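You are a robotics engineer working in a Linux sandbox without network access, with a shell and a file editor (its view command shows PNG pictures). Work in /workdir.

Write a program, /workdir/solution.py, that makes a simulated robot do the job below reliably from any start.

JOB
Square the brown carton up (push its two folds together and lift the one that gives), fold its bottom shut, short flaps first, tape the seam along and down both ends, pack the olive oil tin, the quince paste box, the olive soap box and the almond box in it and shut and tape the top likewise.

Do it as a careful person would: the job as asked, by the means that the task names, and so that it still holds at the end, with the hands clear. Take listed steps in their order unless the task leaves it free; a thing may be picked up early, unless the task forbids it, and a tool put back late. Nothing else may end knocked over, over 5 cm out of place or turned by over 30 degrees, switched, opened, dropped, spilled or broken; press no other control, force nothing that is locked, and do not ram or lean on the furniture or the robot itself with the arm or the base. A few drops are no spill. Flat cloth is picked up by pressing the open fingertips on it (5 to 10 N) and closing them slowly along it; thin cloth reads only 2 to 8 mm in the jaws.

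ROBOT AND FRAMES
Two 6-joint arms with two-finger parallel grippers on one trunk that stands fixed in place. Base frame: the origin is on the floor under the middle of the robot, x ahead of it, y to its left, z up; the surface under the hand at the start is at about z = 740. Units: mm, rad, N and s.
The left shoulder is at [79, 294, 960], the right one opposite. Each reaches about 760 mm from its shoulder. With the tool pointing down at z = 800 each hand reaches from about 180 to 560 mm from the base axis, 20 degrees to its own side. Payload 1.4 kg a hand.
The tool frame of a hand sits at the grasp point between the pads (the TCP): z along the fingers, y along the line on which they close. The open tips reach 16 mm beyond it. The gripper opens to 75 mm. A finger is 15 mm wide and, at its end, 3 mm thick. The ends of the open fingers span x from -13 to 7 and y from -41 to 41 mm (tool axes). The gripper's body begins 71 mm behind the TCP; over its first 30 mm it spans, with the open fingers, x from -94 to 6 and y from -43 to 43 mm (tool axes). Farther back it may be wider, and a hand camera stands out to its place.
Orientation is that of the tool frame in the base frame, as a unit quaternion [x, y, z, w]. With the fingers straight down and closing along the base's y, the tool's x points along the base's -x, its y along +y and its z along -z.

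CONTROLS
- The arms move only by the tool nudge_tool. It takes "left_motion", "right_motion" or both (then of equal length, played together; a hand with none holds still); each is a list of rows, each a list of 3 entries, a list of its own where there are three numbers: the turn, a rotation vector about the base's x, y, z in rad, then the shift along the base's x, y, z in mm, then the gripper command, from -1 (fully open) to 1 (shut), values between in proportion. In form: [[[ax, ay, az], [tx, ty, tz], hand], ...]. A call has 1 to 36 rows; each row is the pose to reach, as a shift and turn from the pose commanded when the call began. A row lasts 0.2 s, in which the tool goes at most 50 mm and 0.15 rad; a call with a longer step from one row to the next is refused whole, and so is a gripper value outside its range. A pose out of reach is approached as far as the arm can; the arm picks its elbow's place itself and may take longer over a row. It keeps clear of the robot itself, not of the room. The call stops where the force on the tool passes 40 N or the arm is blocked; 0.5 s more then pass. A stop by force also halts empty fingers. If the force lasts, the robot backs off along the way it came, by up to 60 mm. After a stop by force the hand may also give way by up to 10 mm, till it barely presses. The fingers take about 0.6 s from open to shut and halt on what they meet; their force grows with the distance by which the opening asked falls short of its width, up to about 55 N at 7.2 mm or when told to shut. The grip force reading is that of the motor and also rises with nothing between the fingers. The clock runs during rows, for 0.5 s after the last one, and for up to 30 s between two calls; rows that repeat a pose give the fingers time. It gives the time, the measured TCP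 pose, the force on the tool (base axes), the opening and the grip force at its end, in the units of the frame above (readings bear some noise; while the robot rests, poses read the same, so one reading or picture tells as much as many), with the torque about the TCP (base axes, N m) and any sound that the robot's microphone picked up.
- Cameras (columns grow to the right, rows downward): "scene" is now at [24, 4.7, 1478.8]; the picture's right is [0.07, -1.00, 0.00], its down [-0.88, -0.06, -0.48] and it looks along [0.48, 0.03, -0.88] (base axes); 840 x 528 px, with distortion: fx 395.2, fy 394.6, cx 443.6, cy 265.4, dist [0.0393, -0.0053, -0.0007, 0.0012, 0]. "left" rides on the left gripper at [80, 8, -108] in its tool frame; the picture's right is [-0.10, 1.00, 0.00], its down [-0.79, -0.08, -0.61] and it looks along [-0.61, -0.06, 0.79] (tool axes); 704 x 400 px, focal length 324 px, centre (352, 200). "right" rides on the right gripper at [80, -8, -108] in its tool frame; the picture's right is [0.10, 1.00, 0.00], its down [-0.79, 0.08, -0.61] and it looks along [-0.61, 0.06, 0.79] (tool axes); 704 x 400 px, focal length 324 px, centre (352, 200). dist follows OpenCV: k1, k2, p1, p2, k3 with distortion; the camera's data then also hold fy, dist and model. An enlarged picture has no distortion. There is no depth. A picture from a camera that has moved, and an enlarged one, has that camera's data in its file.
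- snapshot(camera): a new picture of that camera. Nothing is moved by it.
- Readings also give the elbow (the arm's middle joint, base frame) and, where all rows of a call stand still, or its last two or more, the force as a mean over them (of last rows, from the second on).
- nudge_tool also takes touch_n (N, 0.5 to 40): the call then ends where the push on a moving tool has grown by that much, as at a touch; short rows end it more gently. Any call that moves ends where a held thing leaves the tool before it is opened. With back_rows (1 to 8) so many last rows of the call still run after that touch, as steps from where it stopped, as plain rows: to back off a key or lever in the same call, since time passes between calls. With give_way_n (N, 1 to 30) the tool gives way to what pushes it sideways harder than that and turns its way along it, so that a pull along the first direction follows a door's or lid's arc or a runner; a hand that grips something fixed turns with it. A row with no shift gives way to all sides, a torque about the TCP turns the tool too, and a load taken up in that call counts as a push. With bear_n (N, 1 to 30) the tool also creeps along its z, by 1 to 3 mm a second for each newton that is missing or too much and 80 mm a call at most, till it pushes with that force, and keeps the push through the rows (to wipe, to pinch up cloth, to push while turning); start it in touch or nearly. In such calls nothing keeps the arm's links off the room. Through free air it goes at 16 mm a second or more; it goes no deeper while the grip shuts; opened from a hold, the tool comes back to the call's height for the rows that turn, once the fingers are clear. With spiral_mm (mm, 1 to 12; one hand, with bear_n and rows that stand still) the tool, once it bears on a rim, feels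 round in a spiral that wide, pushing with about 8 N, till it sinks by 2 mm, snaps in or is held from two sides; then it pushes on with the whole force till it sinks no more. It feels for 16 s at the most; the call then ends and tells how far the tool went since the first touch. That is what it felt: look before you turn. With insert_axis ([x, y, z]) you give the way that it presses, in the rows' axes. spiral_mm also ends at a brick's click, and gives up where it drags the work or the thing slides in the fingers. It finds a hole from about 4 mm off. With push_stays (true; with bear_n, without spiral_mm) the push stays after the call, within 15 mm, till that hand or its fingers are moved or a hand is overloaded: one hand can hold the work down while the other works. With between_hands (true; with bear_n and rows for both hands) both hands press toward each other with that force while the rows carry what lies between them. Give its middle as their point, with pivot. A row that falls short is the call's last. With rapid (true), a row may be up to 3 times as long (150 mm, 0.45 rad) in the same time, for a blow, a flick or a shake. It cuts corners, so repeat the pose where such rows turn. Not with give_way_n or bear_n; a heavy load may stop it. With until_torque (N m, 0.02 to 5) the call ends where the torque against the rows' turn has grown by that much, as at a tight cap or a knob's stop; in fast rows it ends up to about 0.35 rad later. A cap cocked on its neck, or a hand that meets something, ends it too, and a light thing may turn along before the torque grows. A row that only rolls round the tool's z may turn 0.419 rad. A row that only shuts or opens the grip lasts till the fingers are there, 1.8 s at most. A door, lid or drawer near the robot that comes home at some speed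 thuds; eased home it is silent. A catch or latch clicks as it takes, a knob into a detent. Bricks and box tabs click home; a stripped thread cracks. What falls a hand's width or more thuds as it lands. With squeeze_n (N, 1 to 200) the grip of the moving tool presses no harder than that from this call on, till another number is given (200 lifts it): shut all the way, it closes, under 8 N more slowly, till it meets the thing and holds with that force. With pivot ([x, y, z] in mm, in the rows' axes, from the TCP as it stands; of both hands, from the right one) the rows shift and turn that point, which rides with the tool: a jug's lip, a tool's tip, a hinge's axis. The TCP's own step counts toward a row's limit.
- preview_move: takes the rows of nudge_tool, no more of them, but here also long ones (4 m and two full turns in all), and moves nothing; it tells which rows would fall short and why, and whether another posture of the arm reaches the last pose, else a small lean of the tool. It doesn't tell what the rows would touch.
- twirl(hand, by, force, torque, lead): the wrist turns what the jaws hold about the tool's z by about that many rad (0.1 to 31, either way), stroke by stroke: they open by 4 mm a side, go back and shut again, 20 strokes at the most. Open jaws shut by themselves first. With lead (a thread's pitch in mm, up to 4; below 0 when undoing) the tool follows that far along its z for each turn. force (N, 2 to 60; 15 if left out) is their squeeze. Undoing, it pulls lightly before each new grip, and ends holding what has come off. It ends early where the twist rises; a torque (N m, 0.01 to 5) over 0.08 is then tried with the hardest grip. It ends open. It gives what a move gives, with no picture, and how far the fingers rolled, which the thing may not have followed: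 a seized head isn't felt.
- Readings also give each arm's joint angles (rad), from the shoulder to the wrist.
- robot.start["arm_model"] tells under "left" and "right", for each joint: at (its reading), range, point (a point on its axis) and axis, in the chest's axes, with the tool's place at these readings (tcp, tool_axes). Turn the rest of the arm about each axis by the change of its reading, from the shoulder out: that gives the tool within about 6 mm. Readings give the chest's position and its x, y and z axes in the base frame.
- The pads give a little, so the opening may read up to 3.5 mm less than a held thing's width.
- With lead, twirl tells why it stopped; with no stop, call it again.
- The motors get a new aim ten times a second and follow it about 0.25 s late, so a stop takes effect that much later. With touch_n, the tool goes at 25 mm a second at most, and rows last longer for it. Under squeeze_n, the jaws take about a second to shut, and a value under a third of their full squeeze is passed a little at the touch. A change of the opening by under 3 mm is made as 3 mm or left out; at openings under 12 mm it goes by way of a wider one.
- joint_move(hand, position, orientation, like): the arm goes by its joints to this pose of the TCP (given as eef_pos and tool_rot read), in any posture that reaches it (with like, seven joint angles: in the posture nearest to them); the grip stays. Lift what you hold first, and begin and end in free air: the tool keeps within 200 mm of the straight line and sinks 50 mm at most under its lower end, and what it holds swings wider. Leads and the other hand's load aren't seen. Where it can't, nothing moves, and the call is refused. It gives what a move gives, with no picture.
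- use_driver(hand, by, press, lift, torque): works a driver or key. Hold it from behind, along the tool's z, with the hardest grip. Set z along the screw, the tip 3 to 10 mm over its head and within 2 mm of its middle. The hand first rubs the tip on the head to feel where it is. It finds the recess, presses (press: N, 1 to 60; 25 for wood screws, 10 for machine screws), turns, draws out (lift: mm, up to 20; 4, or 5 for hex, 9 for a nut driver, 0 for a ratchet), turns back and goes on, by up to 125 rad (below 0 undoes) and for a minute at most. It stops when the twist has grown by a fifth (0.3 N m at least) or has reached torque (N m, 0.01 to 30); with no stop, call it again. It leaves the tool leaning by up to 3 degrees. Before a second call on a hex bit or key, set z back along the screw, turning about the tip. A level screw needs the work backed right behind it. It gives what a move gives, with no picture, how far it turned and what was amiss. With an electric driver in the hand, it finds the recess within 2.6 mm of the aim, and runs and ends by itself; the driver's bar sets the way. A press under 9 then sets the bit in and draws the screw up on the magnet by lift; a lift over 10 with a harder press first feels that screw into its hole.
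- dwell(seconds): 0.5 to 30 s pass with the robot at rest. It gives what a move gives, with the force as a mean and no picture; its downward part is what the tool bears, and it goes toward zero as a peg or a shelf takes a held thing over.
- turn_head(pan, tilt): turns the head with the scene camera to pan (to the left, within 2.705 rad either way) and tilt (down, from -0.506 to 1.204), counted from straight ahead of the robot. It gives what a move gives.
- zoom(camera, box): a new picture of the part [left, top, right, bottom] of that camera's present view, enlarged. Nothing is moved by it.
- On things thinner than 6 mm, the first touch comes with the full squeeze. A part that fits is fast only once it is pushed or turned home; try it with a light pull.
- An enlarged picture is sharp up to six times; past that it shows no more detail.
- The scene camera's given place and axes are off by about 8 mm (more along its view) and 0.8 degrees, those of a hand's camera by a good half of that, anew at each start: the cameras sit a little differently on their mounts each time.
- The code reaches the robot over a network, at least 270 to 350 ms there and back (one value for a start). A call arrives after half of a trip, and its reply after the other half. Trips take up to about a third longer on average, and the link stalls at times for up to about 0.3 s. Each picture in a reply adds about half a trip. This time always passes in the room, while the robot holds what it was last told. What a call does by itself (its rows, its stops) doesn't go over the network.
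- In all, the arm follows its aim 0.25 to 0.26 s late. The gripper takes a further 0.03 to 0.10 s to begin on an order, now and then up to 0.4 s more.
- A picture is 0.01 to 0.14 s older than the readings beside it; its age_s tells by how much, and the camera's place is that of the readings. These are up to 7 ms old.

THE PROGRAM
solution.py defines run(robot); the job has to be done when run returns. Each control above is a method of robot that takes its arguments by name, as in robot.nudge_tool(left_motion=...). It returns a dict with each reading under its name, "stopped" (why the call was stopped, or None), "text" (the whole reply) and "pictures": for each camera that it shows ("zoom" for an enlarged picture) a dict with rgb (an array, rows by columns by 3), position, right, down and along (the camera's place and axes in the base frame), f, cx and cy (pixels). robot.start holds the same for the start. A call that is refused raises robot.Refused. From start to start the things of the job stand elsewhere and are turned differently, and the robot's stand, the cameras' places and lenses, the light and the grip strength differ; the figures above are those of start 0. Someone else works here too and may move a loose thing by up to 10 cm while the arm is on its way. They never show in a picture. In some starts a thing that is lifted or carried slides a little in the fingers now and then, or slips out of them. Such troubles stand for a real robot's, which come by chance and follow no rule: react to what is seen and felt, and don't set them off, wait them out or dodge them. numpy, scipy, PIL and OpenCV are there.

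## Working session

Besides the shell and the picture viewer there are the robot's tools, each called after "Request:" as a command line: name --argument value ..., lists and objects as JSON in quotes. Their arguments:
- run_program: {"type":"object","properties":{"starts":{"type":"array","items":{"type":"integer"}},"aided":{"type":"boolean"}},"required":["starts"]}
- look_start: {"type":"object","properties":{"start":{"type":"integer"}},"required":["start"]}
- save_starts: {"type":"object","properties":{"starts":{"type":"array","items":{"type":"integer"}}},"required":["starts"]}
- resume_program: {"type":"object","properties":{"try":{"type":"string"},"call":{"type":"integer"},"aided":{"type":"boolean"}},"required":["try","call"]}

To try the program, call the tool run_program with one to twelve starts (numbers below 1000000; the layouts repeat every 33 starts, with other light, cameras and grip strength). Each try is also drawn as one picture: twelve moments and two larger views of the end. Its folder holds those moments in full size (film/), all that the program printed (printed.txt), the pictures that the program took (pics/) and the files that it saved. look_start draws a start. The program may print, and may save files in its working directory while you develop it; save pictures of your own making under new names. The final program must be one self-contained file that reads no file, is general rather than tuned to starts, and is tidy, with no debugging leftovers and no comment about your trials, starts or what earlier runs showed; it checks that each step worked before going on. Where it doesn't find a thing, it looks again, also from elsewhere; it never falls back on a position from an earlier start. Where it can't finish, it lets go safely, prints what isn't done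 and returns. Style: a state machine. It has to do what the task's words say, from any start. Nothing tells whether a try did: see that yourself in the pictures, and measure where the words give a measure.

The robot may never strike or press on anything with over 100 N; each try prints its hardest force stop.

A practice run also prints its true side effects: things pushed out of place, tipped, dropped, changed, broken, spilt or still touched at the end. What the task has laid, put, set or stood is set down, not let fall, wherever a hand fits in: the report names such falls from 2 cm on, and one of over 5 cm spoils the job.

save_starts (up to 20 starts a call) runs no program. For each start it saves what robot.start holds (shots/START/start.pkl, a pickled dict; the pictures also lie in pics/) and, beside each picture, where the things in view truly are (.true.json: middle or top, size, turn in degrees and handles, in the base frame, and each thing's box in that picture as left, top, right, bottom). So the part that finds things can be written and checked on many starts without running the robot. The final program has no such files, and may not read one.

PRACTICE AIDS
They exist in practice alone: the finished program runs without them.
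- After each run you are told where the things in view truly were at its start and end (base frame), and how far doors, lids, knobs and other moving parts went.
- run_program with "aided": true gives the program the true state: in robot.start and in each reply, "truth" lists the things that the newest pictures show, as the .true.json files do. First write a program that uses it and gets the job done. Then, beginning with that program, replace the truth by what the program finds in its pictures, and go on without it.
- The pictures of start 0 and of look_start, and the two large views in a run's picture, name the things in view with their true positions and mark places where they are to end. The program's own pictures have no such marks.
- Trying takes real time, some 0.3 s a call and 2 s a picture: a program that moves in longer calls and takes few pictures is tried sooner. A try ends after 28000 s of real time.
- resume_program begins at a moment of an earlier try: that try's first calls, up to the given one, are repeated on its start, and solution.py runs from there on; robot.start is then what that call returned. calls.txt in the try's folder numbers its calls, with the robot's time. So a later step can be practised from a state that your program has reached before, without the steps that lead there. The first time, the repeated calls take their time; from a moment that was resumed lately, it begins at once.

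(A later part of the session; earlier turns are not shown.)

```bash
cd /workdir; sed -n 400,746p src/f_moves.py
```

```text
    arms.move({'left': top.towing(angle, 36)}, speed=80, hold=1)
    arms.grip({'left': SHUT}, hold=4)
    check_pinched(arms, ['left'])
    first = arms.pose('left')
    last = Pose(goal.at(*start.local(first.p)), goal.R @ start.R.T @ first.R)
    arms.move({'left': [Top(start.toward(goal, share), top.z).towing(angle, SHUT) for share in np.linspace(0.2, 1, 5)]},
              speed=70, turn=20, hold=1)
    for _ in range(2):
        now, told = arms.pose('left'), arms.told['left']
        short, turn = (last.p - now.p) * (1, 1, 0), np.degrees(rotvec(last.R @ now.R.T)[2])
        if norm(short) > 4 or abs(turn) > 1.5:
            arms.move({'left': Pose(told.p + np.clip(short, -25, 25), rot_z(np.clip(turn, -8, 8)) @ told.R)},
                      speed=50, turn=15, hold=1)
    there = Top(goal, top.z)
    arms.move({'left': there.towing(angle, 36)}, hold=3)
    arms.move({'left': there.towing(angle, 36, back=65)}, speed=100)


def start_short(arms, top):
    """Bends the short flaps half in with the pads. On the smooth fingertips the open sleeve would slip and collapse."""
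    arms.move({hand: top.fork(hand, 0, off=10) for hand in SIDE}, speed=80, hold=1)
    arms.move({hand: [top.fork(hand, angle, min(angle / 2, 6.5)) for angle in np.linspace(0, 70, 8)] for hand in SIDE},
              speed=80, hold=2)
    arms.move({hand: [top.fork(hand, 35), top.fork(hand, 15, off=10), top.fork(hand, 0, off=25, up=45)] for hand in SIDE},
              speed=100)


class Fold:
    """A fingertip that folds a flap over. Where the flap lags, it pushes harder and keeps from sliding to the hinge.

    The tables give the distance from the hinge, the hand's tilt and heading, and the force, at some angles of the flap.
    """

    def __init__(self, arms, top, hand, hinge, inward, **tables):
        self.arms, self.top, self.hand, self.hinge, self.inward = arms, top, hand, hinge, inward
        self.tables, self.further, self.harder = tables, 0.0, 0.0

    def value(self, name, angle):
        return ramp(angle, *zip(*self.tables[name].items()))

    def pose(self, angle, firm=0.0, off=0.0, further=0.0):
        radius = self.value('radius', angle) + self.further * firm + further
        point, out = on_flap(self.hinge, self.inward, angle, radius, off)
        force = Z * ramp(angle, [0, 25, 45, 80], [0, 1.2, 1.2, 0]) - out * (self.value('force', angle) + self.harder)
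        return self.top.press(self.hand, point, aim(self.value('heading', angle), self.value('tilt', angle)), force * firm)

    def felt(self):
        """The flap's angle, and the fingertip's distance from the hinge."""
        lever = self.top.local(self.arms.pose(self.hand).tips) - self.hinge
        return 94 - bearing((lever @ self.inward, lever[2])), np.hypot(lever @ self.inward, lever[2])

    def follows(self, angle):
        felt, radius = self.felt()
        slid = self.value('radius', angle) - radius
        self.further = np.clip(self.further + 0.8 * (slid - np.clip(slid, -6, 0)), -15, 22)
        self.harder = np.clip(self.harder + 1.3 * (felt < angle - 8) - 1.3 * (felt > angle + 5), 0, 5)
        return felt >= angle - 8

    def check(self, least):
        felt, radius = self.felt()
        if not (least < felt < 185 and radius > 22):
            raise Trouble('the fingertip slid off a flap')


def short_fold(arms, top, hand):
    inward = -Y * SIDE[hand]
    return Fold(arms, top, hand, -112 * inward - 3.5 * Z, inward, radius={90: 56, 150: 46},
                heading={0: -90} if hand == 'left' else {0: 55, 90: 65}, tilt={0: 52, 45: 43, 90: 32, 150: 18},
                force={15: 6, 50: 5, 90: 4, 150: 6})


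def near_fold(arms, top):
    return Fold(arms, top, 'right', vec(-77, 52, 0), X, radius={0: 55}, heading={0: 0}, tilt={0: 55, 40: 50, 90: 34},
                force={0: 0, 15: 10, 35: 10, 65: 8, 90: 9})


def fold_over(arms, folds, angles, brace=None):
    """Takes the flaps through some angles, waiting for them at each."""
    for angle in angles:
        for _ in range(3):
            poses = {fold.hand: fold.pose(angle, 1) for fold in folds}
            arms.move({**poses, 'left': brace(angle)} if brace else poses, speed=60, hold=1)
            if all([fold.follows(angle) for fold in folds]):
                break


def fold_short(arms, top, start, limits):
    """Folds the short flaps in, beyond shut, so that they stay down."""
    folds = {hand: short_fold(arms, top, hand) for hand in SIDE}

    def path(hand, first, last, firm):
        return [folds[hand].pose(min(angle, limits[hand]), firm) for angle in np.linspace(first, last, 6)]

    arms.move({hand: fold.pose(start) for hand, fold in folds.items()}, speed=80)
    fold_over(arms, folds.values(), np.linspace(start + 14, 104, 7))
    arms.move({hand: path(hand, 110, 152, 1) for hand in SIDE}, speed=80, hold=15)
    for fold in folds.values():
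        fold.check(85)
    arms.move({hand: path(hand, 152, 90, 0) + [folds[hand].pose(70, 0, 70, -26)] for hand in SIDE}, speed=100)


def fold_long(arms, top, far):
    """Rolls the far flap down with the left hand, from its angle on, and pushes the near one over with the right."""
    def brace(angle):
        return top.pinch(ramp(angle, [52, 76], [84, 55]), SHUT, ramp(angle, [52, 76], [8, 5]),
                         ramp(angle, [0, 15, 20, 65, 100], [0, 10, 10, 6, 1]))

    near, clear = near_fold(arms, top), 90 * (far > 0)
    arms.move({'left': top.pinch(far, 50), 'right': top.prod(-62, 20 + clear)}, speed=80, hold=1)
    arms.grip({'left': SHUT}, hold=4, squeeze=40)
    check_pinched(arms, ['left'])
    arms.move({'left': top.pinch(far, SHUT, 7), 'right': top.prod(-62, clear - 12, 2)}, speed=80, hold=1)
    arms.move({'left': [top.pinch(angle, SHUT, 7) for angle in np.linspace(far, 84, 8)] + [top.pinch(84, SHUT, 8)]},
              speed=80, turn=29, hold=1)
    way = [near.pose(0, 0, off, up).moved(top.carton.R @ Y * y) for off, y, up in ((0, -115, 90), (50, -75, 80), (35, -35, 20))]
    arms.move({'right': [top.prod(-70, max(clear, 60)), *way, near.pose(0, 0, 25)]}, hold=1)
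    arms.move({'left': [brace(angle) for angle in (0, 5, 10)], 'right': [near.pose(angle, 1) for angle in (0, 5, 10)]}, speed=60)
    fold_over(arms, [near], (18, 28, 40, 52, 64, 76, 88), brace)
    arms.move({'left': brace(100), 'right': near.pose(100, 1)}, speed=60, hold=10)
    near.check(75)
    arms.move({'left': top.pinch(46, SHUT, 1), 'right': [near.pose(90), near.pose(60, off=5), near.pose(45, off=55)]}, speed=100)
    arms.move({'left': top.pinch(46, 30)}, hold=3, squeeze_n=200)
    arms.move({'left': top.pinch(46, 30, back=60)})


# ---------------------------------------------------------------------------------------------- taping

GUN_GRIP, GUN_GRIP_AXES = vec(187, 38, 5), rot_y(-15) @ rot_z(180)
GUN_WEIGHT, GUN_MIDDLE = 4.3, vec(130, 45, 0)


class TapeGun:
    """The tape gun in the right hand."""

    def __init__(self, arms):
        self.arms, self.grip = arms, GUN_GRIP

    def pose(self, roller, G, force=np.zeros(3), carried=1.0):
        pose = Pose(roller + G @ self.grip, G @ GUN_GRIP_AXES)
        return loaded('right', pose, (force, roller), (Z * GUN_WEIGHT * carried, roller + G @ GUN_MIDDLE))

    def over(self, top, y, z, slope, push=0.0, up=0.0):
        """The roller in the plane of the seam, and the handle at a slope."""
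        R = top.carton.R
        return self.pose(top.at(-2, y, z), R @ rot_x(slope) @ np.roll(np.eye(3), 1, 0), R @ vec(0, push, up))

    def felt(self):
        """The roller's place and the gun's axes by the arm's readings."""
        pose = self.arms.pose('right')
        G = pose.R @ GUN_GRIP_AXES.T
        return pose.p - G @ self.grip, G

    def solids(self):
        roller, G = self.felt()
        return [roller + points @ G.T for points in (ROLL, BAND)]

    def correct(self, roller):
        """Takes in where the roller truly is."""
        felt, G = self.felt()
        self.grip = self.grip - G.T @ (roller - felt)

    def at_handle(self, place, up=0.0, twist=None):
        """The hand at the handle of the lying gun."""
        roller, G = lying_gun(place)
        skew, tilt = twist or self.twist(place)
        return Pose(roller + G @ self.grip + Z * (up + tilt / 4), rot_z(skew) @ G @ rot_x(tilt) @ GUN_GRIP_AXES)

    def twist(self, place):
        """By how much the hand must be askew to the handle, and tilted about it, for the arm to get there."""
        twists = sorted(product(range(0, 46, 3), range(0, 37, 3)), key=lambda twist: twist[0] + 1.5 * twist[1])
        return next((twist for twist in twists
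                     if all(margin('right', self.at_handle(place, up, twist)) > 3 for up in (0, 60))), (0, 36))

    def over_handle(self, place):
        return self.at_handle(place, 80).opened(OPEN - 0.6 * self.twist(place)[1])

    def lying(self, place, up, carried=1.0):
        pose = self.at_handle(place, up)
        return loaded('right', pose, (Z * GUN_WEIGHT * carried, pose.p + lying_gun(place)[1] @ (GUN_MIDDLE - self.grip)))

    def take(self, place):
        self.arms.move({'right': self.at_handle(place, 30)}, speed=100, hold=1)
        self.arms.move({'right': self.at_handle(place).moved(self.arms.lag('right'))}, speed=60, hold=1)
        self.arms.grip({'right': SHUT}, hold=4)
        self.check()
        self.arms.move({'right': self.lying(place, 100)}, speed=100, hold=1)
        self.check()

    def held(self):
        return self.arms.told['right'].gap == SHUT and 17 < self.arms.gap('right') < 34

    def check(self):
        if not self.held():
            raise Trouble('the tape gun is not between the fingers')

    def unbend(self):
        """Forgets the corrections, except for how far the handle has slid through the fingers."""
        self.grip = GUN_GRIP + X * np.clip(self.grip[0] - GUN_GRIP[0] - 5, 0, 70)

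    def berth(self, home):
        """The place near `home`, swung round the roll as little as need be, at which the arm can lay the gun."""
        nearer = home.shifted(0, -min(2 * self.twist(home)[1], 22))
        for swing in range(0, 50, 2):
            place = nearer.shifted(100, -55, swing).shifted(-100, 55)
            if self.twist(place)[0] == 0:
                break
        return place

    def lay(self, place, home):
        """Lays the gun down, and swings its handle back toward where it was."""
        arms, tilt = self.arms, self.twist(place)[1]
        arms.move({'right': [self.lying(place, tilt + 10), self.lying(place, tilt - 6, 0)]}, speed=80, hold=1)
        arms.move({'right': self.at_handle(place).opened(42)}, speed=40, hold=2)
        arms.grip({'right': OPEN - 0.6 * tilt}, hold=2)
        if place.yaw - home.yaw > 14:
            swung = place.shifted(100, -55, home.yaw - place.yaw).shifted(-100, 55)
            arms.move({'right': [self.at_handle(place, 6), self.at_handle(swung.shifted(0, -18), 6)]}, speed=50, hold=1)
            place = swung
        arms.move({'right': [self.at_handle(place, 15), self.at_handle(place, 90)]}, speed=100)
        self.grip = GUN_GRIP


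class Taping:
    """Lays a strip over the carton. The roller hops round the edges, since under a push it would shoot past them."""

    ON_TOP, ON_WALL = 17.0, 127.5

    def __init__(self, gun, top, eye, push):
        self.gun, self.arms, self.top, self.push = gun, gun.arms, top, push
        self.sight = gun.felt()[0] - eye

    def run(self):
        """Tells whether the strip went from end to end in one piece."""
        self.hold_flaps()
        self.arms.heard()
        try:
            self.up_right_end(self.feel_right_end())
            self.onto_flaps()
            self.along_seam()
            return self.down_left_end()
        finally:
            self.leave()

    def at(self, *place):
        return self.gun.over(self.top, *place)

    def roller(self):
        return self.top.local(self.gun.felt()[0])

    def move(self, *poses, **left):
        self.arms.move({'right': poses, **left}, speed=50, hold=1)

    def settle(self, y, z, slope):
        """Takes the free roller to a point, and tells by how much the command had to lead it."""
        lead = np.zeros(3)
        for _ in range(3):
            self.move(self.at(y, z, slope).moved(lead))
            short = vec(-2, y, z) - self.roller()
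            if norm(short) < 5:
                break
            lead += self.top.carton.R @ np.clip(0.8 * short, -12, 12)
        return lead

    def hold_flaps(self):
        steps = [self.top.astride(z, down, gap=OPEN) for z, down in ((50, 0), (8, 6), (4, 14))]
        self.arms.move({'left': steps}, speed=80, hold=1)
        self.arms.move({'left': self.top.astride()}, hold=3)

    def feel_right_end(self):
        """Touches the wall, which tells where along the line of sight the roller is."""
        at, wall = self.at, -self.ON_WALL
        self.arms.move({'right': [at(-158, 20, 86), at(-152, -40, 88)]}, speed=80)
        lead = self.settle(wall - 14, -48, 88) * (0.5, 0.5, 1)
        self.move(at(wall, -48, 88).moved(lead), at(wall, -48, 88, 3.5).moved(lead), left=self.top.astride(brace=2))
        beyond = np.clip(self.roller()[1] - wall - 4, -12, 28)
        self.gun.correct(self.gun.felt()[0] - self.sight / (self.sight @ self.top.carton.R)[1] * beyond)
        return lead

    def up_right_end(self, lead):
        at, wall, push = self.at, -self.ON_WALL, self.push
        self.move(at(wall, -56, 88, 3.5).moved(lead), at(wall, -56, 88, push).moved(lead), left=self.top.astride(brace=push - 3.5))
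        self.move(at(wall, -26, 88, push, 1.5).moved(lead))
        _, y, z = self.roller()
        if y > wall + 50 or 'rip' not in self.arms.heard():
            raise Trouble('the tape did not take on the right end')
        self.move(at(wall, -30 - z, 88, push - 0.5, 1.5).moved(lead))
        self.top = Top(self.top.carton.shifted(0, max(0, self.roller()[1] - wall - 8)), self.top.z)
        self.move(at(wall - 4, -28 - z, 88).moved(lead), at(wall - 4, 34, 86), left=self.top.astride())

    def onto_flaps(self):
        for y in (-99, -88):
            lead = self.settle(y, 31, 84)
            self.move(self.at(y, 14, 82, 0.6, -6.5).moved(lead))
            if self.roller()[2] > self.ON_TOP - 14:
                break
        else:
            raise Trouble('the roller did not get onto the flaps')
        self.move(self.at(-65, 14, 80, 1, -9))
        if 'snap' in self.arms.heard():
            raise Trouble('the tape tore at the right edge')

    def along_seam(self):
        """Rolls on while the left hand makes way."""
        at, top = self.at, self.top
        way = [top.astride(down=0), top.astride(20, 0, y=85), top.astride(40, 0, y=115),
               top.beside_seam(55, 0, 60, 80).opened(32), top.beside_seam(45, 0, 70, 20)]
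        self.arms.move({'right': at(-65, 14, 80, 1, -11), 'left': way}, speed=120, hold=1)
        self.move(at(10, 14, 60, 1.5, -11), at(70, 14, 46, 2, -11))
        self.gun.correct(self.gun.felt()[0] + Z * np.clip(self.ON_TOP - self.roller()[2], -15, 15))
        self.arms.move({'left': [top.beside_seam(30, 0), top.beside_seam(10, 0), top.beside_seam()]}, speed=100, hold=1)
        self.move(at(95, 15, 40, 1, -7), at(110, 15, 38, 1, -5), at(122, 14, 35, 0, -2))

    def down_left_end(self):
        """Presses the tape down the wall and tilts the gun till its blade cuts."""
        at, wall = self.at, self.ON_WALL + 4
        self.move(at(wall + 13, 12, 34))
        lead = self.settle(wall + 10, -9, 34) * (0.5, 0.5, 1)
        whole = 'snap' not in self.arms.heard()
        for push in self.push + np.arange(4):
            self.move(at(wall, -9, 34, -push).moved(lead), left=self.top.beside_seam(brace=push - 3.5))
            if sounds := self.arms.heard():
                break
        self.move(at(wall, -30, 35, -push, -1.5).moved(lead))
        whole &= sounds == {'rip'} and 'snap' not in self.arms.heard()
        self.move(at(wall, -58, 36, -push, -1).moved(lead))
        self.arms.heard()
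        for slope in (46, 52, 58):
            self.move(at(wall, -60, slope, -push).moved(lead))
            if 'snap' in self.arms.heard():
                return whole
        self.move(at(150, -56, 52), at(160, 0, 52), at(155, 55, 55))
        return whole

    def leave(self):
        """Lifts the gun and the left hand off the carton, from wherever they are."""
        arms, (_, y, z) = self.arms, self.roller()
        slope = bearing((self.gun.felt()[1][:, 0] @ self.top.carton.R)[1:])
        if y < 0:
            y -= 25
            arms.move({'right': [self.at(y, z, slope), self.at(y - 15, 75, 86)]}, speed=80, hold=1)
        elif z < 0:
            y = max(y + 10, 150)
            self.move(self.at(y, z, slope))
        left = arms.pose('left').opened(None)
        arms.move({'left': [left.moved(Z * 15), left.moved(self.top.carton.R @ (65 * (y > 0), 0, 60))]}, speed=100)
        if y > 0:
            arms.move({'right': [self.at(y + 10, max(z, 40), 70), self.at(100, 100, 80), self.at(-100, 100, 85)]}, speed=120)
```

```bash
cd /workdir; cat src/g_job.py
```

```text
# ---------------------------------------------------------------------------------------------- the job

class End(NamedTuple):
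    """An end of the carton while it is up, and how the carton is handled then."""
    name: str
    hinge: float
    short_limits: dict
    folding: Place
    taping: Place


BOTTOM = End('bottom', 916.5, {'left': 152, 'right': 152}, Place(470, -80, 6), Place(430, -72, 53))
TOP = End('top', 843.0, {'left': 152, 'right': 108}, Place(474, -80, 4), Place(452, -72, 52))
TUMBLING = Place(460, -40, 10)
FLAPS_UP, SHORT_BENT = (0, 0, 0, 0), (0, 0, 30, 30)
SHORT_IN, LONG_IN, TAPED = (0, 0, 90, 90), (47, 47, 90, 90), (90, 90, 90, 90)


class Job:
    """The state machine. Each state looks, checks what was done before, acts, and names the next state."""

    VISITS = {'clear': 20, 'fetch': 9, 'pack': 30, 'stow': 12, 'take_gun': 16, 'turn_over': 8}

    def __init__(self, robot):
        self.arms, self.eyes = Arms(robot), Eyes(robot)
        self.gun = TapeGun(self.arms)
        self.corner = self.work = self.parking = self.gun_place = self.gun_home = self.carton = self.doubted = None
        self.card, self.goods, self.shape, self.tries = [], {}, [FLAT], {}
        self.end, self.flaps, self.opening, self.far, self.strips = BOTTOM, FLAPS_UP, 0.0, 780.0, 0
        self.whole = self.sealed = False
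        self.packed = []

    def run(self):
        state, visits = 'survey', Counter()
        while state != 'done':
            visits[state, self.end.name] += 1
            if visits[state, self.end.name] > self.VISITS.get(state, 6):
                return self.give_up(state)
            try:
                state = self.step(state)
            except Trouble as trouble:
                print(f'{state}: {trouble}')
                self.let_go()
        print('Done.')

    def step(self, state):
        return getattr(self, state)()

    def give_up(self, state):
        with suppress(Trouble):
            self.put_gun_back()
        self.let_go()
        left = [f'taping the {end.name}' for end in (BOTTOM, TOP)[self.end is TOP:] if not (end is self.end and self.sealed)]
        left += [f'packing the {good.name}' for good in GOODS if good not in self.packed]
        print(f'Stopped in the state "{state}". Not done: {", ".join(left) or "putting the tape gun back"}.')

    # ---- moving about

    def height(self, points):
        """How high a hand must keep at these points on its way."""
        heights = np.full(len(points), TABLE + 65)
        if self.carton:
            corners, local = np.concatenate(self.shape), self.carton.local(points)
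            over = np.all((local > corners.min(0) - 25) & (local < corners.max(0) + 25), axis=1, where=(True, True, False))
            heights[over] = max(corners[:, 2].max() + 25, TABLE + 65)
        return heights

    def go(self, goals, **options):
        self.arms.travel(goals, self.height, **options)

    def rest(self):
        """Takes the hands out of the view. With the tape gun, the right one waits beyond the carton's right end."""
        poses = dict(REST)
        if self.gun.held():
            poses['right'] = self.gun.over(Top(self.end.taping, self.end.hinge), -185, 65, 86)
        goals = {hand: pose for hand, pose in poses.items() if norm(self.arms.told[hand].p - pose.p) > 1}
        if goals:
            self.go(goals, turn=29 if self.gun.held() else 41)
        for hand in goals:
            self.arms.anchor(hand)

    def let_go(self):
        """Takes the load off, opens the fingers and draws the hands back. The tape gun stays in the hand."""
        arms = self.arms
        slack = {hand: arms.pose(hand).opened(min(arms.gap(hand) + 25, OPEN)) for hand in SIDE}
        if self.gun.held():
            slack['right'] = slack['right'].opened(SHUT)
        with suppress(Trouble):
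            arms.move(slack, hold=3, squeeze_n=200)
            arms.move({hand: pose.moved(45 * Z - 30 * pose.R[:, 2]) for hand, pose in slack.items()}, speed=80)
        with suppress(Trouble):
            self.rest()

    def approach(self, goals, solids, **options):
        """Takes the hands to a thing that was just seen. Tells whether it is still there."""
        before = self.eyes.last
        self.go(goals, **options)
        corners = np.concatenate(solids)
        confirmed = np.shape(self.doubted) == corners.shape and np.abs(self.doubted - corners).max() < 6
        moved = self.eyes.again().bared(before, solids) > 6 and not confirmed
        self.doubted = corners if moved else None
        return not moved

    # ---- looking

    def solids(self, but=None):
        things = {good: placed(place, [good.solid()]) for good, place in self.goods.items()}
        things['card'] = self.card
        if self.carton:
            things['carton'] = placed(self.carton, self.shape)
        if self.gun_place:
            things['gun'] = self.gun.solids() if self.gun.held() else gun_solids(self.gun_place)
        return [solid for thing, solids in things.items() if thing != but for solid in solids]

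    def hidden(self, view, but=None):
        """Where in a view a thing can't be: on another one, or off the table. Its rim counts half for the goods."""
        near, left = self.corner
        if but in GOODS:
            zones = [block((near - out, left - 1350, TABLE), (830, left + out, TABLE + 5 * out)) for out in (0, 10)]
        else:
            zones = [block((near - 90, left - 1350, TABLE), (near + 600, left + 45, TABLE + 50))]
        table = np.mean([view.mask([zone]) for zone in zones], 0)
        return np.maximum(1 - table, view.mask(self.solids(but), 3 * view.mm(zones[0][0])))

    def search(self, name, finder, least, around=None):
        """Runs a finder on a close view round some solids, then on whole views with the head turned about."""
        views = [lambda: self.eyes.close_up(np.concatenate(around), 50)] if around else []
        for look in views + [lambda pan=pan: self.eyes.view(pan) for pan in (0.0, -0.45, 0.45)]:
            grade, *found = finder(look())
            if grade > least:
                return found
        raise Trouble(f'the {name} is not to be seen')

    def see_flat(self):
        self.carton, = self.search('flat carton', lambda view: find_flat(view, self.hidden(view, 'carton')), 0.7,
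                                   self.carton and placed(self.carton, [FLAT]))

    def see_gun(self):
        self.gun_place, = self.search('tape gun', lambda view: find_gun(view, self.hidden(view, 'gun')), 0.4,
                                      self.gun_place and gun_solids(self.gun_place))

    def spot_good(self, good, view):
        """Looks for a good where it was last, then everywhere, lying flat or on its edge."""
        hidden, found = self.hidden(view, good), []
        for seeds, shape in product(([self.goods[good].xy] if good in self.goods else [], None), (good, good.on_edge())):
            found.append(find_good(view, shape, hidden, seeds))
            if found[-1][0] > (0.62 if seeds else 0.75):
                break
        return max(found, key=lambda result: result[0])

    def see_good(self, good, view=None):
        grade, place = self.spot_good(good, view) if view else (0, None)
        if grade < 0.55:
            last = good in self.goods and placed(self.goods[good], [good.solid()])
            place, = self.search(good.name, lambda view: self.spot_good(good, view), 0.5, last)
        self.goods[good] = place

    def see_goods(self, goods):
        view = self.eyes.view()
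        for good in sorted(goods, key=(ALMOND, TIN, QUINCE, SOAP).index):
            self.see_good(good, view)

    def fit(self, view, shape, values=(), steps=()):
        starts = [(self.carton.x + x, self.carton.y + y, self.carton.yaw + yaw, *values)
                  for x in range(-100, 101, 50) for y in range(-100, 101, 50) for yaw in (-30, 0, 30)]
        return fit_carton(view, self.hidden(view, 'carton'), shape, starts, steps)

    def see_carton(self, shape, values=(), steps=()):
        """Finds the opened carton by the outline that shape(*values) gives it."""
        self.rest()
        self.carton, values = self.search('carton', lambda view: self.fit(view, shape, values, steps), 0.6,
                                          placed(self.carton, shape(*values)))
        self.shape = shape(*values)
        return values

    def see_standing(self):
        self.see_carton(lambda: standing(self.end.hinge, self.flaps))
        return Top(self.carton, self.end.hinge)

    def see_long_flaps(self, guess=70):
        angle, = self.see_carton(lambda angle: standing(self.end.hinge, (angle, angle, 90, 90)), [guess], [14])
        self.flaps = TAPED if angle > 72 else LONG_IN if angle > 28 else SHORT_IN
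        return Top(self.carton, self.end.hinge)

    def on_its_side(self, otherwise):
        """Finds the carton, and tells whether its outline is that of one on its side or the other."""
        def finder(view):
            return max((*self.fit(view, lambda: shape)[:2], shape is ON_SIDE) for shape in (ON_SIDE, otherwise))

        self.rest()
        self.carton, lying = self.search('carton', finder, 0.6, placed(self.carton, ON_SIDE + otherwise))
        self.shape = ON_SIDE if lying else otherwise
        return lying

    def see_roller(self):
        roller, G = self.gun.felt()
        grade, place = find_roller(self.eyes.close_up(np.concatenate(self.gun.solids()), 60), roller, G)
        return place if grade > 0.6 else None

    # ---- steps that several states share

    def shift_good(self, shift):
        good, goal, carried = shift
        self.see_good(good)
        start = self.goods[good]
        if carried:
            if self.take_good(good):
                put_down(self.arms, good, goal)
                self.goods[good] = goal
        else:
            spot, gap = drag_spot(good, start)
            track = [start.toward(goal, share).at(*spot, TABLE + good.height) for share in np.linspace(0, 1, 7)]
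            if self.approach({'left': drag_pose('left', track[0] + 70 * Z, gap)}, placed(start, [good.solid()])):
                drag(self.arms, {'left': track}, 8, gap)
                self.goods[good] = goal

    def take_good(self, good):
        place = self.goods[good]
        there = self.approach({'left': grasp_pose(place, TABLE + good.height + 65).opened(OPEN)}, placed(place, [good.solid()]))
        if there:
            take(self.arms, good, place)
        return there

    def count_in(self, good):
        del self.goods[good]
        self.packed.append(good)

    def put_gun_back(self):
        if self.gun.held():
            self.gun.unbend()
            berth = self.gun.berth(self.gun_home)
            self.go({'right': self.gun.lying(berth, 100)}, turn=29)
            self.gun.lay(berth, self.gun_home)

    def brought(self, goal, mm=16, degrees=7):
        """Tells whether the standing carton is at a place, and moves it there if it is not."""
        tries = self.tries.get(goal, 0)
        if self.carton.near(goal, mm + 3 * tries, degrees + tries):
            return True
        self.tries[goal] = tries + 1
        if self.end is TOP and self.carton.near(goal, 35, 12):
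            goal = self.carton.toward(goal, 1.6)
        body, top, clamp = placed(self.carton, self.shape[:1]), Top(self.carton, self.end.hinge), Clamp(self.arms, 0, 885, 8.5)
        if self.end is TOP and self.approach({'left': top.towing(self.flaps[1], 36, back=65)}, body):
            tow(self.arms, top, self.flaps[1], goal)
            self.carton = goal
        if self.end is BOTTOM and self.approach(clamp.hover(self.carton), body):
            clamp.slide(self.carton, goal)
            self.carton = goal
        return False

    # ---- the states

    def survey(self):
        self.rest()
        self.eyes.calibrate()
        view = self.eyes.view()
        self.corner = find_table(view)
        self.see_flat()
        self.card = find_card(view, view.mask(self.solids('card')))
        self.far = min([780] + [corners[:, 0].min() - 6 for corners in self.card])
        self.see_gun()
        self.gun_home = self.gun_place
        self.see_goods(GOODS)
        gun_side = np.concatenate(gun_solids(self.gun_place))[:, 1].max()
        self.work = Place(min(508, self.far - 128), max(np.clip(self.corner[1] - 440, -105, -60), gun_side + 285), 0)
        self.parking = Parking(self.corner, self.work, flat_patch(self.carton), [])
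        return 'clear'

    def clear(self):
        """Puts the goods aside."""
        self.rest()
        self.see_goods(self.goods)
        shift = self.parking.next_shift(self.goods)
        if shift is None:
            return 'fetch'
        self.shift_good(shift)
        return 'clear'

    def fetch(self):
        """Slides the flat carton between the hands."""
        self.rest()
        self.see_flat()
        start, goal = self.carton, self.work.shifted(0, -75)
        if start.near(goal, 18, 6):
            return 'square'
        route = flat_route(start, goal, self.far, np.concatenate(gun_solids(self.gun_place))[:, 1].max() + 15)
        across = rot_z(-(start.yaw + route[-1].yaw) / 2)[:2, 1] * 95
        spots = {hand: across * side for hand, side in SIDE.items()}
        if left_reach(start.shifted(*spots['left'])) > 690:
            spots, route = {'right': (0, 0)}, [place._replace(yaw=start.yaw) for place in route[:5]]
        tracks = {hand: [place.at(*spot, TABLE + 10) for place in [start] + route] for hand, spot in spots.items()}
        if self.approach({hand: drag_pose(hand, track[0] + 70 * Z) for hand, track in tracks.items()}, placed(start, [FLAT])):
            drag(self.arms, tracks, 7)
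            self.carton = route[-1]
        return 'fetch'

    def square(self):
        wall = self.carton.shifted(0, 0 if self.opening else 75)
        squaring = Squaring(self.arms, wall, self.opening)
        if not self.approach(squaring.hover(), placed(self.carton, self.shape)):
            return 'stand' if self.opening else 'fetch'
        squaring.run()
        self.carton, self.shape = wall.shifted(0, 15), sleeve(80)
        return 'stand'

    def stand(self):
        self.opening, = self.see_carton(sleeve, [80], [8])
        if self.opening < 12:
            self.carton, self.shape, self.opening = self.carton.shifted(0, -75), [FLAT], 0.0
            return 'fetch'
        if self.opening < 75:
            return 'square'
        if self.approach({hand: end_flap_pose(hand, self.carton, self.opening, 55, 125) for hand in SIDE},
                         placed(self.carton, self.shape)):
            stand_up(self.arms, self.carton, self.opening, BOTTOM.folding)
            self.carton, self.shape = BOTTOM.folding, standing(BOTTOM.hinge, FLAPS_UP)
            return 'start_short'
        return 'stand'

    def start_short(self):
        top = self.see_standing()
        if self.approach({hand: top.fork(hand, 0, off=20, up=40) for hand in SIDE}, placed(self.carton, self.shape[:1])):
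            start_short(self.arms, top)
            self.flaps = SHORT_BENT
            return 'fold_short'
        return 'start_short'

    def fold_short(self):
        top = self.see_standing()
        if (self.end is BOTTOM or self.brought(self.end.folding)) and self.approach(
                {hand: short_fold(self.arms, top, hand).pose(0, off=30) for hand in SIDE}, placed(self.carton, self.shape[:1])):
            fold_short(self.arms, top, max(self.flaps[2] - 5, 0), self.end.short_limits)
            self.flaps = SHORT_IN
            return 'fold_long'
        return 'fold_short'

    def fold_long(self):
        top = self.see_long_flaps(15)
        far = self.flaps[1]
        if self.approach({'left': top.pinch(far, 50, back=65), 'right': top.prod(-62, 110 if far else 45)},
                         placed(self.carton, self.shape[:1])):
            fold_long(self.arms, top, far)
            self.flaps = LONG_IN
            return 'take_gun'
        return 'fold_long'

    def take_gun(self):
        if self.gun.held():
            return 'lay_gun' if self.sealed else 'tape'
        self.see_standing()
        if self.sealed or (self.end is TOP and self.flaps == TAPED) or self.brought(self.end.taping, 20, 8):
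            self.see_gun()
            if self.approach({'right': self.gun.over_handle(self.gun_place)}, gun_solids(self.gun_place)[:1]):
                self.gun.take(self.gun_place)
        return 'take_gun'

    def tape(self):
        self.rest()
        if not self.gun.held() or (roller := self.see_roller()) is None:
            return 'lay_gun'
        self.gun.correct(roller)
        eye = self.eyes.last.eye
        top = self.see_long_flaps()
        if not self.carton.near(self.end.taping, 45, 13):
            return 'lay_gun'
        if not self.approach({'left': top.astride(100, 0, gap=OPEN)}, placed(self.carton, self.shape[:1])):
            return 'tape'
        self.strips += 1
        self.whole = Taping(self.gun, top, eye, min(5.3 + 0.7 * self.strips, 7.5)).run()
        return 'check_tape'

    def check_tape(self):
        self.see_long_flaps()
        holds = self.flaps == TAPED and tape_holds(self.eyes.last, self.carton, self.end.hinge)
        self.sealed = holds and (self.whole or self.strips >= 4)
        return 'lay_gun' if self.sealed else 'tape'

    def lay_gun(self):
        self.put_gun_back()
        self.rest()
        self.see_gun()
        if not (self.sealed and self.gun_place.shifted(*GUN_CENTRE).near(self.gun_home.shifted(*GUN_CENTRE), 40, 25)):
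            return 'take_gun'
        return 'turn_over' if self.end is BOTTOM else 'done'

    def turn_over(self):
        if self.on_its_side(standing(BOTTOM.hinge, TAPED)):
            return 'turn_upright'
        clamp, goal = Clamp(self.arms, -50, 860, 12), TUMBLING.shifted(-40, 0)
        if self.brought(TUMBLING, 30, 12) and self.approach(clamp.hover(self.carton), placed(self.carton, self.shape[:1])):
            clamp.tumble(self.carton, goal.shifted(47, 0), 950, 870)
            self.carton, self.shape = goal, ON_SIDE
        return 'turn_over'

    def turn_upright(self):
        clamp, goal, upright_shape = Clamp(self.arms, -35, 803, 11), Place(440, -10, 4), standing(TOP.hinge, FLAPS_UP)
        if self.on_its_side(upright_shape):
            if self.approach(clamp.hover(self.carton), placed(self.carton, self.shape)):
                clamp.tumble(self.carton, goal.shifted(20, 0), 878, 830)
                self.carton, self.shape = goal, upright_shape
            return 'turn_upright'
        self.end, self.flaps, self.strips, self.sealed = TOP, FLAPS_UP, 0, False
        patch = Patch(*PACKING, HALF_WIDE, HALF_LONG + 5)
        self.parking = Parking(self.corner, None, patch, [patch])
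        return 'pack'

    def pack(self):
        self.see_standing()
        if not self.goods:
            return 'fold_short'
        if self.brought(PACKING, 14, 6):
            self.see_goods(self.goods)
            if shift := self.parking.next_shift(self.goods):
                self.shift_good(shift)
            else:
                self.see_good(next_good(self.goods))
                if self.take_good(next_good(self.goods)):
                    return 'stow'
        return 'pack'

    def stow(self):
        good = next_good(self.goods)
        stowing = Stowing(self.arms, good, self.carton)
        try:
            stowing.bring_in()
            stowing.set_down()
        except Trouble as trouble:
            print(f'stow: {trouble}')
            with suppress(Trouble):
                stowing.back_out()
                check_held(self.arms, good)
                put_down(self.arms, good, self.goods[good])
            self.let_go()
            return 'look_for_good'
        self.count_in(good)
        return 'pack'

    def look_for_good(self):
        """A good left the hand on its way. The carton's near row is out of sight: it is there unless it lies outside."""
        good = next_good(self.goods)
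        self.see_standing()
        for pan in (0.0, 0.45):
            grade, place = self.spot_good(good, self.eyes.view(pan))
            if grade > 0.55 and self.parking.rim(good, place) > 0 and place.x < self.far - 25:
                self.goods[good] = place
                return 'pack'
        self.count_in(good)
        return 'pack'


def run(robot):
    Job(robot).run()
```

```bash
cd /workdir; cat src/b_pic.py src/c_find.py
```

```text
# ---------------------------------------------------------------------------------------------- pictures

class Picture:
    """A picture with its camera. `mount` corrects the camera's pose: a shift and a turn in its own axes."""

    def __init__(self, data, mount=np.zeros(6)):
        self.data = data
        self.rgb = np.asarray(data['rgb'])
        axes = np.array([data['right'], data['down'], data['along']], float).T
        self.eye = vec(*data['position']) + axes @ mount[:3]
        self.axes = axes @ Rotation.from_rotvec(mount[3:], degrees=True).as_matrix()
        self.focal = vec(data['f'], data.get('fy', data['f']))
        self.centre = vec(data['cx'], data['cy'])
        self.lens = np.array(data.get('dist', np.zeros(5)), float)

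    def project(self, points):
        d = (np.asarray(points) - self.eye) @ self.axes
        x, y = (np.clip(d[..., k] / np.maximum(d[..., 2], 1), -2, 2) for k in (0, 1))
        k1, k2, p1, p2, k3 = self.lens
        r = x * x + y * y
        scale = 1 + r * (k1 + r * (k2 + r * k3))
        return self.centre + self.focal * np.stack([x * scale + 2 * p1 * x * y + p2 * (r + 2 * x * x),
                                                    y * scale + p1 * (r + 2 * y * y) + 2 * p2 * x * y], -1)

    def rays(self, pixels):
        flat = cv2.undistortPoints(((np.reshape(pixels, (-1, 1, 2)) - self.centre) / self.focal), np.eye(3), self.lens)
        return np.c_[flat[:, 0], np.ones(len(flat))] @ self.axes.T

    def on_level(self, pixels, z):
        rays = self.rays(pixels)
        return self.eye + rays * (z - self.eye[2]) / rays[:, 2:]

    def inside(self, pixels, border=1):
        return np.all((pixels >= border) & (pixels < vec(*self.rgb.shape[1::-1]) - 1 - border), -1)

    def sample(self, points, image=None):
        """The picture's colours (or another image's values) at points in space; black outside."""
        pixels = self.project(points).astype(np.float32)
        flat = pixels.reshape(-1, pixels.shape[-2], 2)
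        values = cv2.remap(self.rgb if image is None else image, flat, None, cv2.INTER_LINEAR)
        return values.reshape(pixels.shape[:-1] + values.shape[2:])


class Grid:
    """A raster over the table, seen from above: rows run toward the robot and columns to its right."""

    def __init__(self, far, near, left, right, step):
        self.corner, self.step = vec(far, left), step
        self.xy = np.stack(np.meshgrid(np.arange(far, near, -step), np.arange(left, right, -step), indexing='ij'), -1)

    def level(self, z):
        return np.concatenate([self.xy, np.full(self.xy.shape[:2] + (1,), z)], -1)

    def point(self, pixels):
        return self.corner - np.asarray(pixels, float)[..., ::-1] * self.step

    def pixel(self, xy):
        return ((self.corner - np.asarray(xy)[..., :2]) / self.step)[..., ::-1]


def chroma(rgb):
    rgb = rgb.astype(np.float32) + 10
    return np.log(rgb[..., [0, 2]] / rgb[..., 1:2])


def rise(value, low, high):
    return np.clip((value - low) / (high - low), 0, 1)


def disc(size):
    return cv2.getStructuringElement(cv2.MORPH_ELLIPSE, (int(size) | 1,) * 2)


WHITE_FROM_TABLE = vec(0.28, 0.06)
BENCH = Grid(1000, 150, 700, -900, 4)


def white_point(picture):
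    """The chroma of white in this light, taken from the green table."""
    top = picture.sample(Grid(750, 350, 300, -500, 4).level(TABLE))
    colours = chroma(top[(top.max(-1) < 230) & (top.max(-1) > 40)])
    return np.median(colours[colours[:, 0] < -0.1], 0) + WHITE_FROM_TABLE


class View(Picture):
    """A picture that tells for each pixel, from 0 to 1, how well it fits the colours of the job."""

    def __init__(self, data, mount, white):
        super().__init__(data, mount)
        smooth = cv2.GaussianBlur(self.rgb, (0, 0), 0.8)
        red, blue = np.moveaxis(chroma(smooth) - white.astype(np.float32), -1, 0)
        self.hue, self.strength = np.degrees(np.arctan2(blue, red)) % 360, np.hypot(red, blue)
        self.value = smooth.max(-1).astype(np.float32)
        self.burnt = rise(smooth.min(-1).astype(np.float32), 225, 245)
        self.table = self.tinted(165, 214, 0.09) * (1 - rise(self.strength, 0.5, 0.6))
        self.warm = self.tinted(268, 350, 0.13)
        self.pale = (1 - rise(self.strength, 0.1, 0.16)) * rise(self.value, 110, 140) * (1 - self.table)

    def tinted(self, low, high, strength):
        return (rise(self.hue, low - 5, low + 5) * rise(self.hue, high + 5, high - 5)
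                * rise(self.strength, strength * 0.8, strength * 1.2) * rise(self.value, 15, 30))

    def mm(self, point):
        """Pixels to a millimetre at a point."""
        return self.focal[0] / ((point - self.eye) @ self.axes[:, 2])

    def cover(self, solids):
        """The window of the picture round some convex solids, and which of its pixels they cover."""
        outlines = [cv2.convexHull(np.round(self.project(points) * 8).astype(np.int32)) for points in solids]
        corners = np.concatenate(outlines)[:, 0] // 8
        size = np.array(self.rgb.shape[1::-1])
        low = np.clip(corners.min(0), 0, size - 1)
        high = np.clip(corners.max(0) + 2, low + 1, size)
        mask = np.zeros((high - low)[::-1], np.uint8)
        for outline in outlines:
            cv2.fillConvexPoly(mask, outline - (low * 8).astype(np.int32), 1, shift=3)
        return np.s_[low[1]:high[1], low[0]:high[0]], mask

    def mask(self, solids, grow=0):
        full = np.zeros(self.rgb.shape[:2], np.uint8)
        if len(solids):
            window, mask = self.cover(solids)
            full[window] = mask
        return cv2.dilate(full, disc(2 * grow + 1)).astype(np.float32)

    def total(self, weights, solids):
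        window, mask = self.cover(solids)
        return cv2.mean(weights[window], mask)[0] * cv2.countNonZero(mask)

    def share(self, weights, solids):
        window, mask = self.cover(solids)
        return cv2.mean(weights[window], mask)[0]

    def bared(self, before, solids):
        """The width of a band across the solids in which the table shows now, and did not before."""
        inner = self.mask(solids)
        change = np.abs(cv2.blur(self.rgb.astype(np.float32) - before.rgb, (5, 5))).max(-1)
        area = np.sum(inner * self.table * (1 - before.tinted(160, 214, 0.05)) * rise(change, 8, 16))
        return area / np.sqrt(max(inner.sum(), 1)) / self.mm(solids[0][0])

    def around(self, weights, solids, width):
        """The mean weight in a band of some millimetres round the solids."""
        pixels = self.mm(solids[0][0])
        band = self.mask(solids, (width + 3) * pixels) - self.mask(solids, 3 * pixels)
        return float(np.sum(band * weights) / max(band.sum(), 1))


def climb(score, start, steps, rounds):
    """A local maximum of score, by steps along each parameter that are halved from round to round."""
    best, steps = np.array(start, float), np.array(steps, float)
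    top = score(best)
    for _ in range(rounds):
        for _ in range(12):
            before = top
            for step in np.diag(steps)[steps > 0]:
                for trial in (best + step, best - step):
                    value = score(trial)
                    if value > top:
                        best, top = trial, value
                        break
            if top == before:
                break
        steps /= 2
    return top, best


def best_of(score, starts, steps, keep=4, rounds=5):
    """The best maximum that is reached from the most promising starts."""
    starts = sorted(starts, key=lambda start: -score(np.array(start, float)))[:keep]
    rough = max((climb(score, start, steps, 2) for start in starts), key=lambda result: result[0])
    return climb(score, rough[1], np.array(steps) / 2, rounds - 1)[1]


def peaks(view, weights, z, size, count):
    """The places, at a height, round which most weight lies within a size."""
    dense = cv2.GaussianBlur(view.sample(BENCH.level(z), weights), (0, 0), size / BENCH.step / 3)
    found = []
    for _ in range(count):
        _, top, _, pixel = cv2.minMaxLoc(dense)
        if top > 0.05:
            found.append(BENCH.point(pixel))
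            cv2.circle(dense, pixel, int(size / BENCH.step), 0, -1)
    return found


def block(low, high):
    return np.array([(x, y, z) for x in (low[0], high[0]) for y in (low[1], high[1]) for z in (low[2], high[2])], float)


def placed(place, solids):
    return [points @ place.R.T + vec(place.x, place.y, 0) for points in solids]


# ---------------------------------------------------------------------------------------------- table

def find_table(view):
    """The table's near left corner."""
    green = (view.sample(BENCH.level(TABLE), view.table) > 0.5).astype(np.uint8)
    green = cv2.morphologyEx(cv2.morphologyEx(green, cv2.MORPH_CLOSE, disc(3)), cv2.MORPH_OPEN, disc(9))
    labels, _ = ndimage.label(green)
    sizes = np.bincount(labels.ravel())[1:] * BENCH.step ** 2
    top = np.isin(labels, np.flatnonzero(sizes > 200 ** 2) + 1)
    if not top.any():
        raise Trouble('the table is not in sight')
    near = np.percentile(np.where(top, BENCH.xy[..., 0], np.inf).min(0)[top.any(0)], 45)
    left = np.median(np.where(top, BENCH.xy[..., 1], -np.inf).max(1)[top.any(1) & (BENCH.xy[:, 0, 0] > near)])
    return vec(near, left)


def card_patch(left, right, low, high):
    """A part of the leaning card, counted from the middle of its foot."""
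    return np.array([(0.83 * up, y, TABLE + up) for y in (left, right) for up in (low, high)])


CARD = card_patch(230, -230, -9, 243)
DRAWINGS = [card_patch(y + 37, y - 37, *row) for y in (-155, -51, 51, 155) for row in ((26, 66), (133, 177))]


def find_card(view, hidden):
    """The corners of the card with the drawings that stands behind the work, if there is one."""
    drawn = view.warm * (1 - hidden) - 0.6
    paper = 0.2 * view.pale - view.table - hidden

    def score(values):
        place = Place(*values)
        return 3 * view.total(drawn, placed(place, DRAWINGS)) + view.total(paper, placed(place, [CARD]))

    starts = [(x, y, 0) for x in range(600, 900, 30) for y in range(-450, 100, 35)]
    place = Place(*best_of(score, starts, (16, 16, 5), keep=8))
    return placed(place, [CARD]) if view.share(drawn, placed(place, DRAWINGS)) > 0 else []


# ---------------------------------------------------------------------------------------------- goods

class Good(NamedTuple):
    name: str
    length: float
    width: float
    height: float

    def solid(self):
        return block((-self.length / 2, -self.width / 2, TABLE), (self.length / 2, self.width / 2, TABLE + self.height))

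    def on_edge(self):
        return self._replace(width=self.height, height=self.width)


TIN = Good('olive oil tin', 114, 55, 38)
QUINCE = Good('quince paste box', 90, 56, 32)
SOAP = Good('olive soap box', 80, 52, 30)
ALMOND = Good('almond box', 88, 54, 38)
GOODS = (TIN, QUINCE, SOAP, ALMOND)


def good_colour(view, good):
    if good.name == ALMOND.name:
        return view.tinted(100, 160, 0.15)
    if good.name == TIN.name:
        return np.maximum(view.tinted(214, 270, 0.17), view.tinted(206, 270, 0.11) * rise(view.value, 150, 170))
    if good.name == QUINCE.name:
        return view.tinted(275, 355, 0.38)
    bright = np.maximum(view.pale, view.burnt)
    glare = cv2.morphologyEx(bright, cv2.MORPH_OPEN, disc(80 * view.mm(vec(500, 0, TABLE))))
    cream = view.tinted(245, 350, 0.08) * (1 - rise(view.strength, 0.36, 0.46))
    return np.maximum(bright * (1 - cv2.dilate(glare, disc(9))), cream)


def find_good(view, good, hidden, seeds=None):
    """Where a good lies on the table. Pixels in `hidden` belong to other things."""
    own = good_colour(view, good) * (1 - hidden)
    weights = own - view.table * (1 - own) * (1 - hidden)

    def solids(values):
        return placed(Place(*values), [good.solid()])

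    def fit(seed):
        values = best_of(lambda v: view.total(weights, solids(v)),
                         [(*seed, yaw) for yaw in range(0, 180, 15)], (10, 10, 12), keep=3)
        lettering = min(view.share(view.pale * (1 - own), solids(values)), 0.2)
        grade = view.share(weights, solids(values)) + lettering - view.around(own, solids(values), 12)
        return grade, Place(*values)

    if seeds is None:
        seeds = peaks(view, own, TABLE + good.height / 2, good.length, 5)
    return max(map(fit, seeds), default=(0, None), key=lambda result: result[0])


# ---------------------------------------------------------------------------------------------- tape gun

def drum(x, y, radius, half):
    return np.array([(x + radius * cos(a), y + radius * sin(a), z) for a in range(0, 360, 20) for z in (-half, half)])


# The gun's axes: the origin in the middle of its roller, x along the handle, y toward the roll's side.
ROLL, HUB, ROLLER = drum(106, 62, 54, 25), drum(106, 62, 37, 25), drum(0, 0, 13, 28)
HANDLE = block((166, 26, -16), (291, 50, 16))
BAND = np.concatenate([drum(0, 0, 13, 24), drum(100, 10, 1, 24), drum(61, 92, 1, 24)])
GUN_HEIGHT, GUN_CENTRE = 769.0, (141, -51)


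def lying_gun(place):
    """The roller's place and the axes of a gun that lies on its side."""
    return vec(place.x, place.y, GUN_HEIGHT), place.R @ rot_x(180)


def gun_solids(place):
    roller, G = lying_gun(place)
    return [roller + points @ G.T for points in (ROLL, HANDLE, ROLLER)]


def find_gun(view, hidden):
    """The gun on the table: the place of its roller, turned along its handle."""
    orange = view.tinted(275, 355, 0.25) * (1 - hidden)
    green = view.tinted(185, 240, 0.34) * (1 - hidden)
    dark = rise(view.value, 90, 60) * (1 - view.table)
    plain = view.table * (1 - green)
    parts = ((orange - plain, ROLL), (2 * (green - orange), HUB[::2]), (green - plain, HANDLE), (dark - plain, ROLLER))

    def origin(values):
        return Place(*values).shifted(-106, 62)

    def solids(values, points):
        roller, G = lying_gun(origin(values))
        return [roller + points @ G.T]

    def fit(seed):
        values = best_of(lambda v: sum(view.total(weights, solids(v, points)) for weights, points in parts),
                         [(*seed, yaw) for yaw in range(0, 360, 10)], (10, 10, 8), keep=3)
        return min(view.share(parts[0][0], solids(values, ROLL)) * 1.5, view.share(parts[2][0], solids(values, HANDLE))), origin(values)

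    return max(map(fit, peaks(view, orange, GUN_HEIGHT, 110, 3)), default=(0, None), key=lambda result: result[0])


def find_roller(view, roller, G):
    """Where the roller of the held gun is, beginning from where it should be. The depth is taken as given."""
    orange = view.tinted(275, 355, 0.45)
    weights = orange - (1 - orange) * rise(view.value, 45, 70) - 0.2
    ray = unit(roller - view.eye)
    across = unit(np.cross(ray, Z))

    def origin(values):
        return roller + across * values[0] + np.cross(ray, across) * values[1]

    def solids(values):
        return [origin(values) + points @ (rot(ray, values[2]) @ G).T for points in (ROLL, BAND)]

    starts = [(x, y, 0) for x in range(-50, 51, 10) for y in range(-50, 51, 10)]
    values = best_of(lambda v: view.total(weights, solids(v)[:1]) + 2 * view.total(weights, solids(v)[1:]), starts, (5, 5, 3))
    return view.share(orange, solids(values)[1:]), origin(values)


# ---------------------------------------------------------------------------------------------- carton

# The carton's axes: y along its length. Its flaps are listed as near, far, left and right, and their angles
# count from upright (0) to shut (90).
HALF_LONG, HALF_WIDE, FLAP = 113.5, 78.0, 75.0
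INWARD = (X, -X, -Y, Y)
FLAT = block((-126, -187, TABLE + 5), (126, 187, TABLE + 7))
SLITS = [block((x, 35, TABLE + 9), (x + 70, 39, TABLE + 9)) for x in (-123, 53)]
ON_SIDE = [block((-125, -HALF_LONG, TABLE), (53, HALF_LONG, TABLE + 2 * HALF_WIDE))]


def sleeve(opening):
    """The lying carton, opened up to an angle (90 is square)."""
    bottom = block((-125, -HALF_LONG, TABLE), (125, HALF_LONG, TABLE))[::2]
    return [np.concatenate([bottom, bottom + 2 * HALF_WIDE * (Z * sin(opening) - Y * cos(opening))])]


def flap(index, top, angle):
    """The corners of a flap: the two on its hinge, then the two on its free edge."""
    inward = INWARD[index]
    depth, half = (HALF_WIDE - 1, HALF_LONG - 3) if index < 2 else (HALF_LONG - 1, HALF_WIDE - 4)
    hinge, along = Z * top - inward * depth, np.cross(Z, inward) * half
    edge = hinge + (Z * cos(angle) + inward * sin(angle)) * FLAP
    return np.array([hinge - along, hinge + along, edge + along, edge - along])


def standing(top, angles):
    return [block((-HALF_WIDE, -HALF_LONG, TABLE), (HALF_WIDE, HALF_LONG, top)),
            *(flap(index, top, angle) for index, angle in enumerate(angles))]


def fit_carton(view, hidden, shape, starts, steps=()):
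    """Fits the outline of shape(*values) to the picture. Gives a grade, the place and the values."""
    own = view.warm * (1 - hidden)
    weights = own - view.table * (1 - hidden) - view.pale * (1 - view.burnt)

    def solids(values):
        return placed(Place(*values[:3]), shape(*values[3:]))

    values = best_of(lambda v: view.total(weights, solids(v)), starts, (12, 12, 6, *steps), rounds=6)
    spoilt = view.share(view.table, solids(values)) + view.around(own, solids(values), 15)
    seen = view.share(np.maximum(view.warm, view.burnt), solids(values))
    return seen - 2 * spoilt, Place(*values[:3]), values[3:]


def tape_holds(view, carton, hinge):
    """Whether the tape, which is of a stronger colour than the card, lies along the seam and well down the left end."""
    def strength(x, y, z):
        return ndimage.map_coordinates(view.strength, view.project(carton.at(x, y, hinge + z)[None])[:, ::-1].T, order=1)[0]

    def excess(y, z):
        return min(strength(x, y, z) for x in (-6, 6)) - min(strength(x, y, z) for x in (-55, 55))

    return (all(excess(y, 4) > 0.07 for y in range(-104, 105, 13))
            and all(excess(HALF_LONG, z) > 0.18 for z in (-16, -24, -32)))


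def find_flat(view, hidden):
    """The flat carton: its middle, turned so that y points to the fold of the upper short wall."""
    brown = view.warm * (1 - hidden) * (1 - rise(view.strength, 0.42, 0.55))
    starts = [(*seed, yaw) for seed in peaks(view, brown, TABLE, 300, 3) for yaw in range(0, 180, 10)]
    if not starts:
        return 0, None
    grade, place, _ = fit_carton(view, hidden, lambda: [FLAT], starts)
    place = min((place, place.shifted(0, 0, 180)), key=lambda p: view.share(view.value, placed(p, SLITS)))
    return grade, place._replace(yaw=wrap(place.yaw))
```

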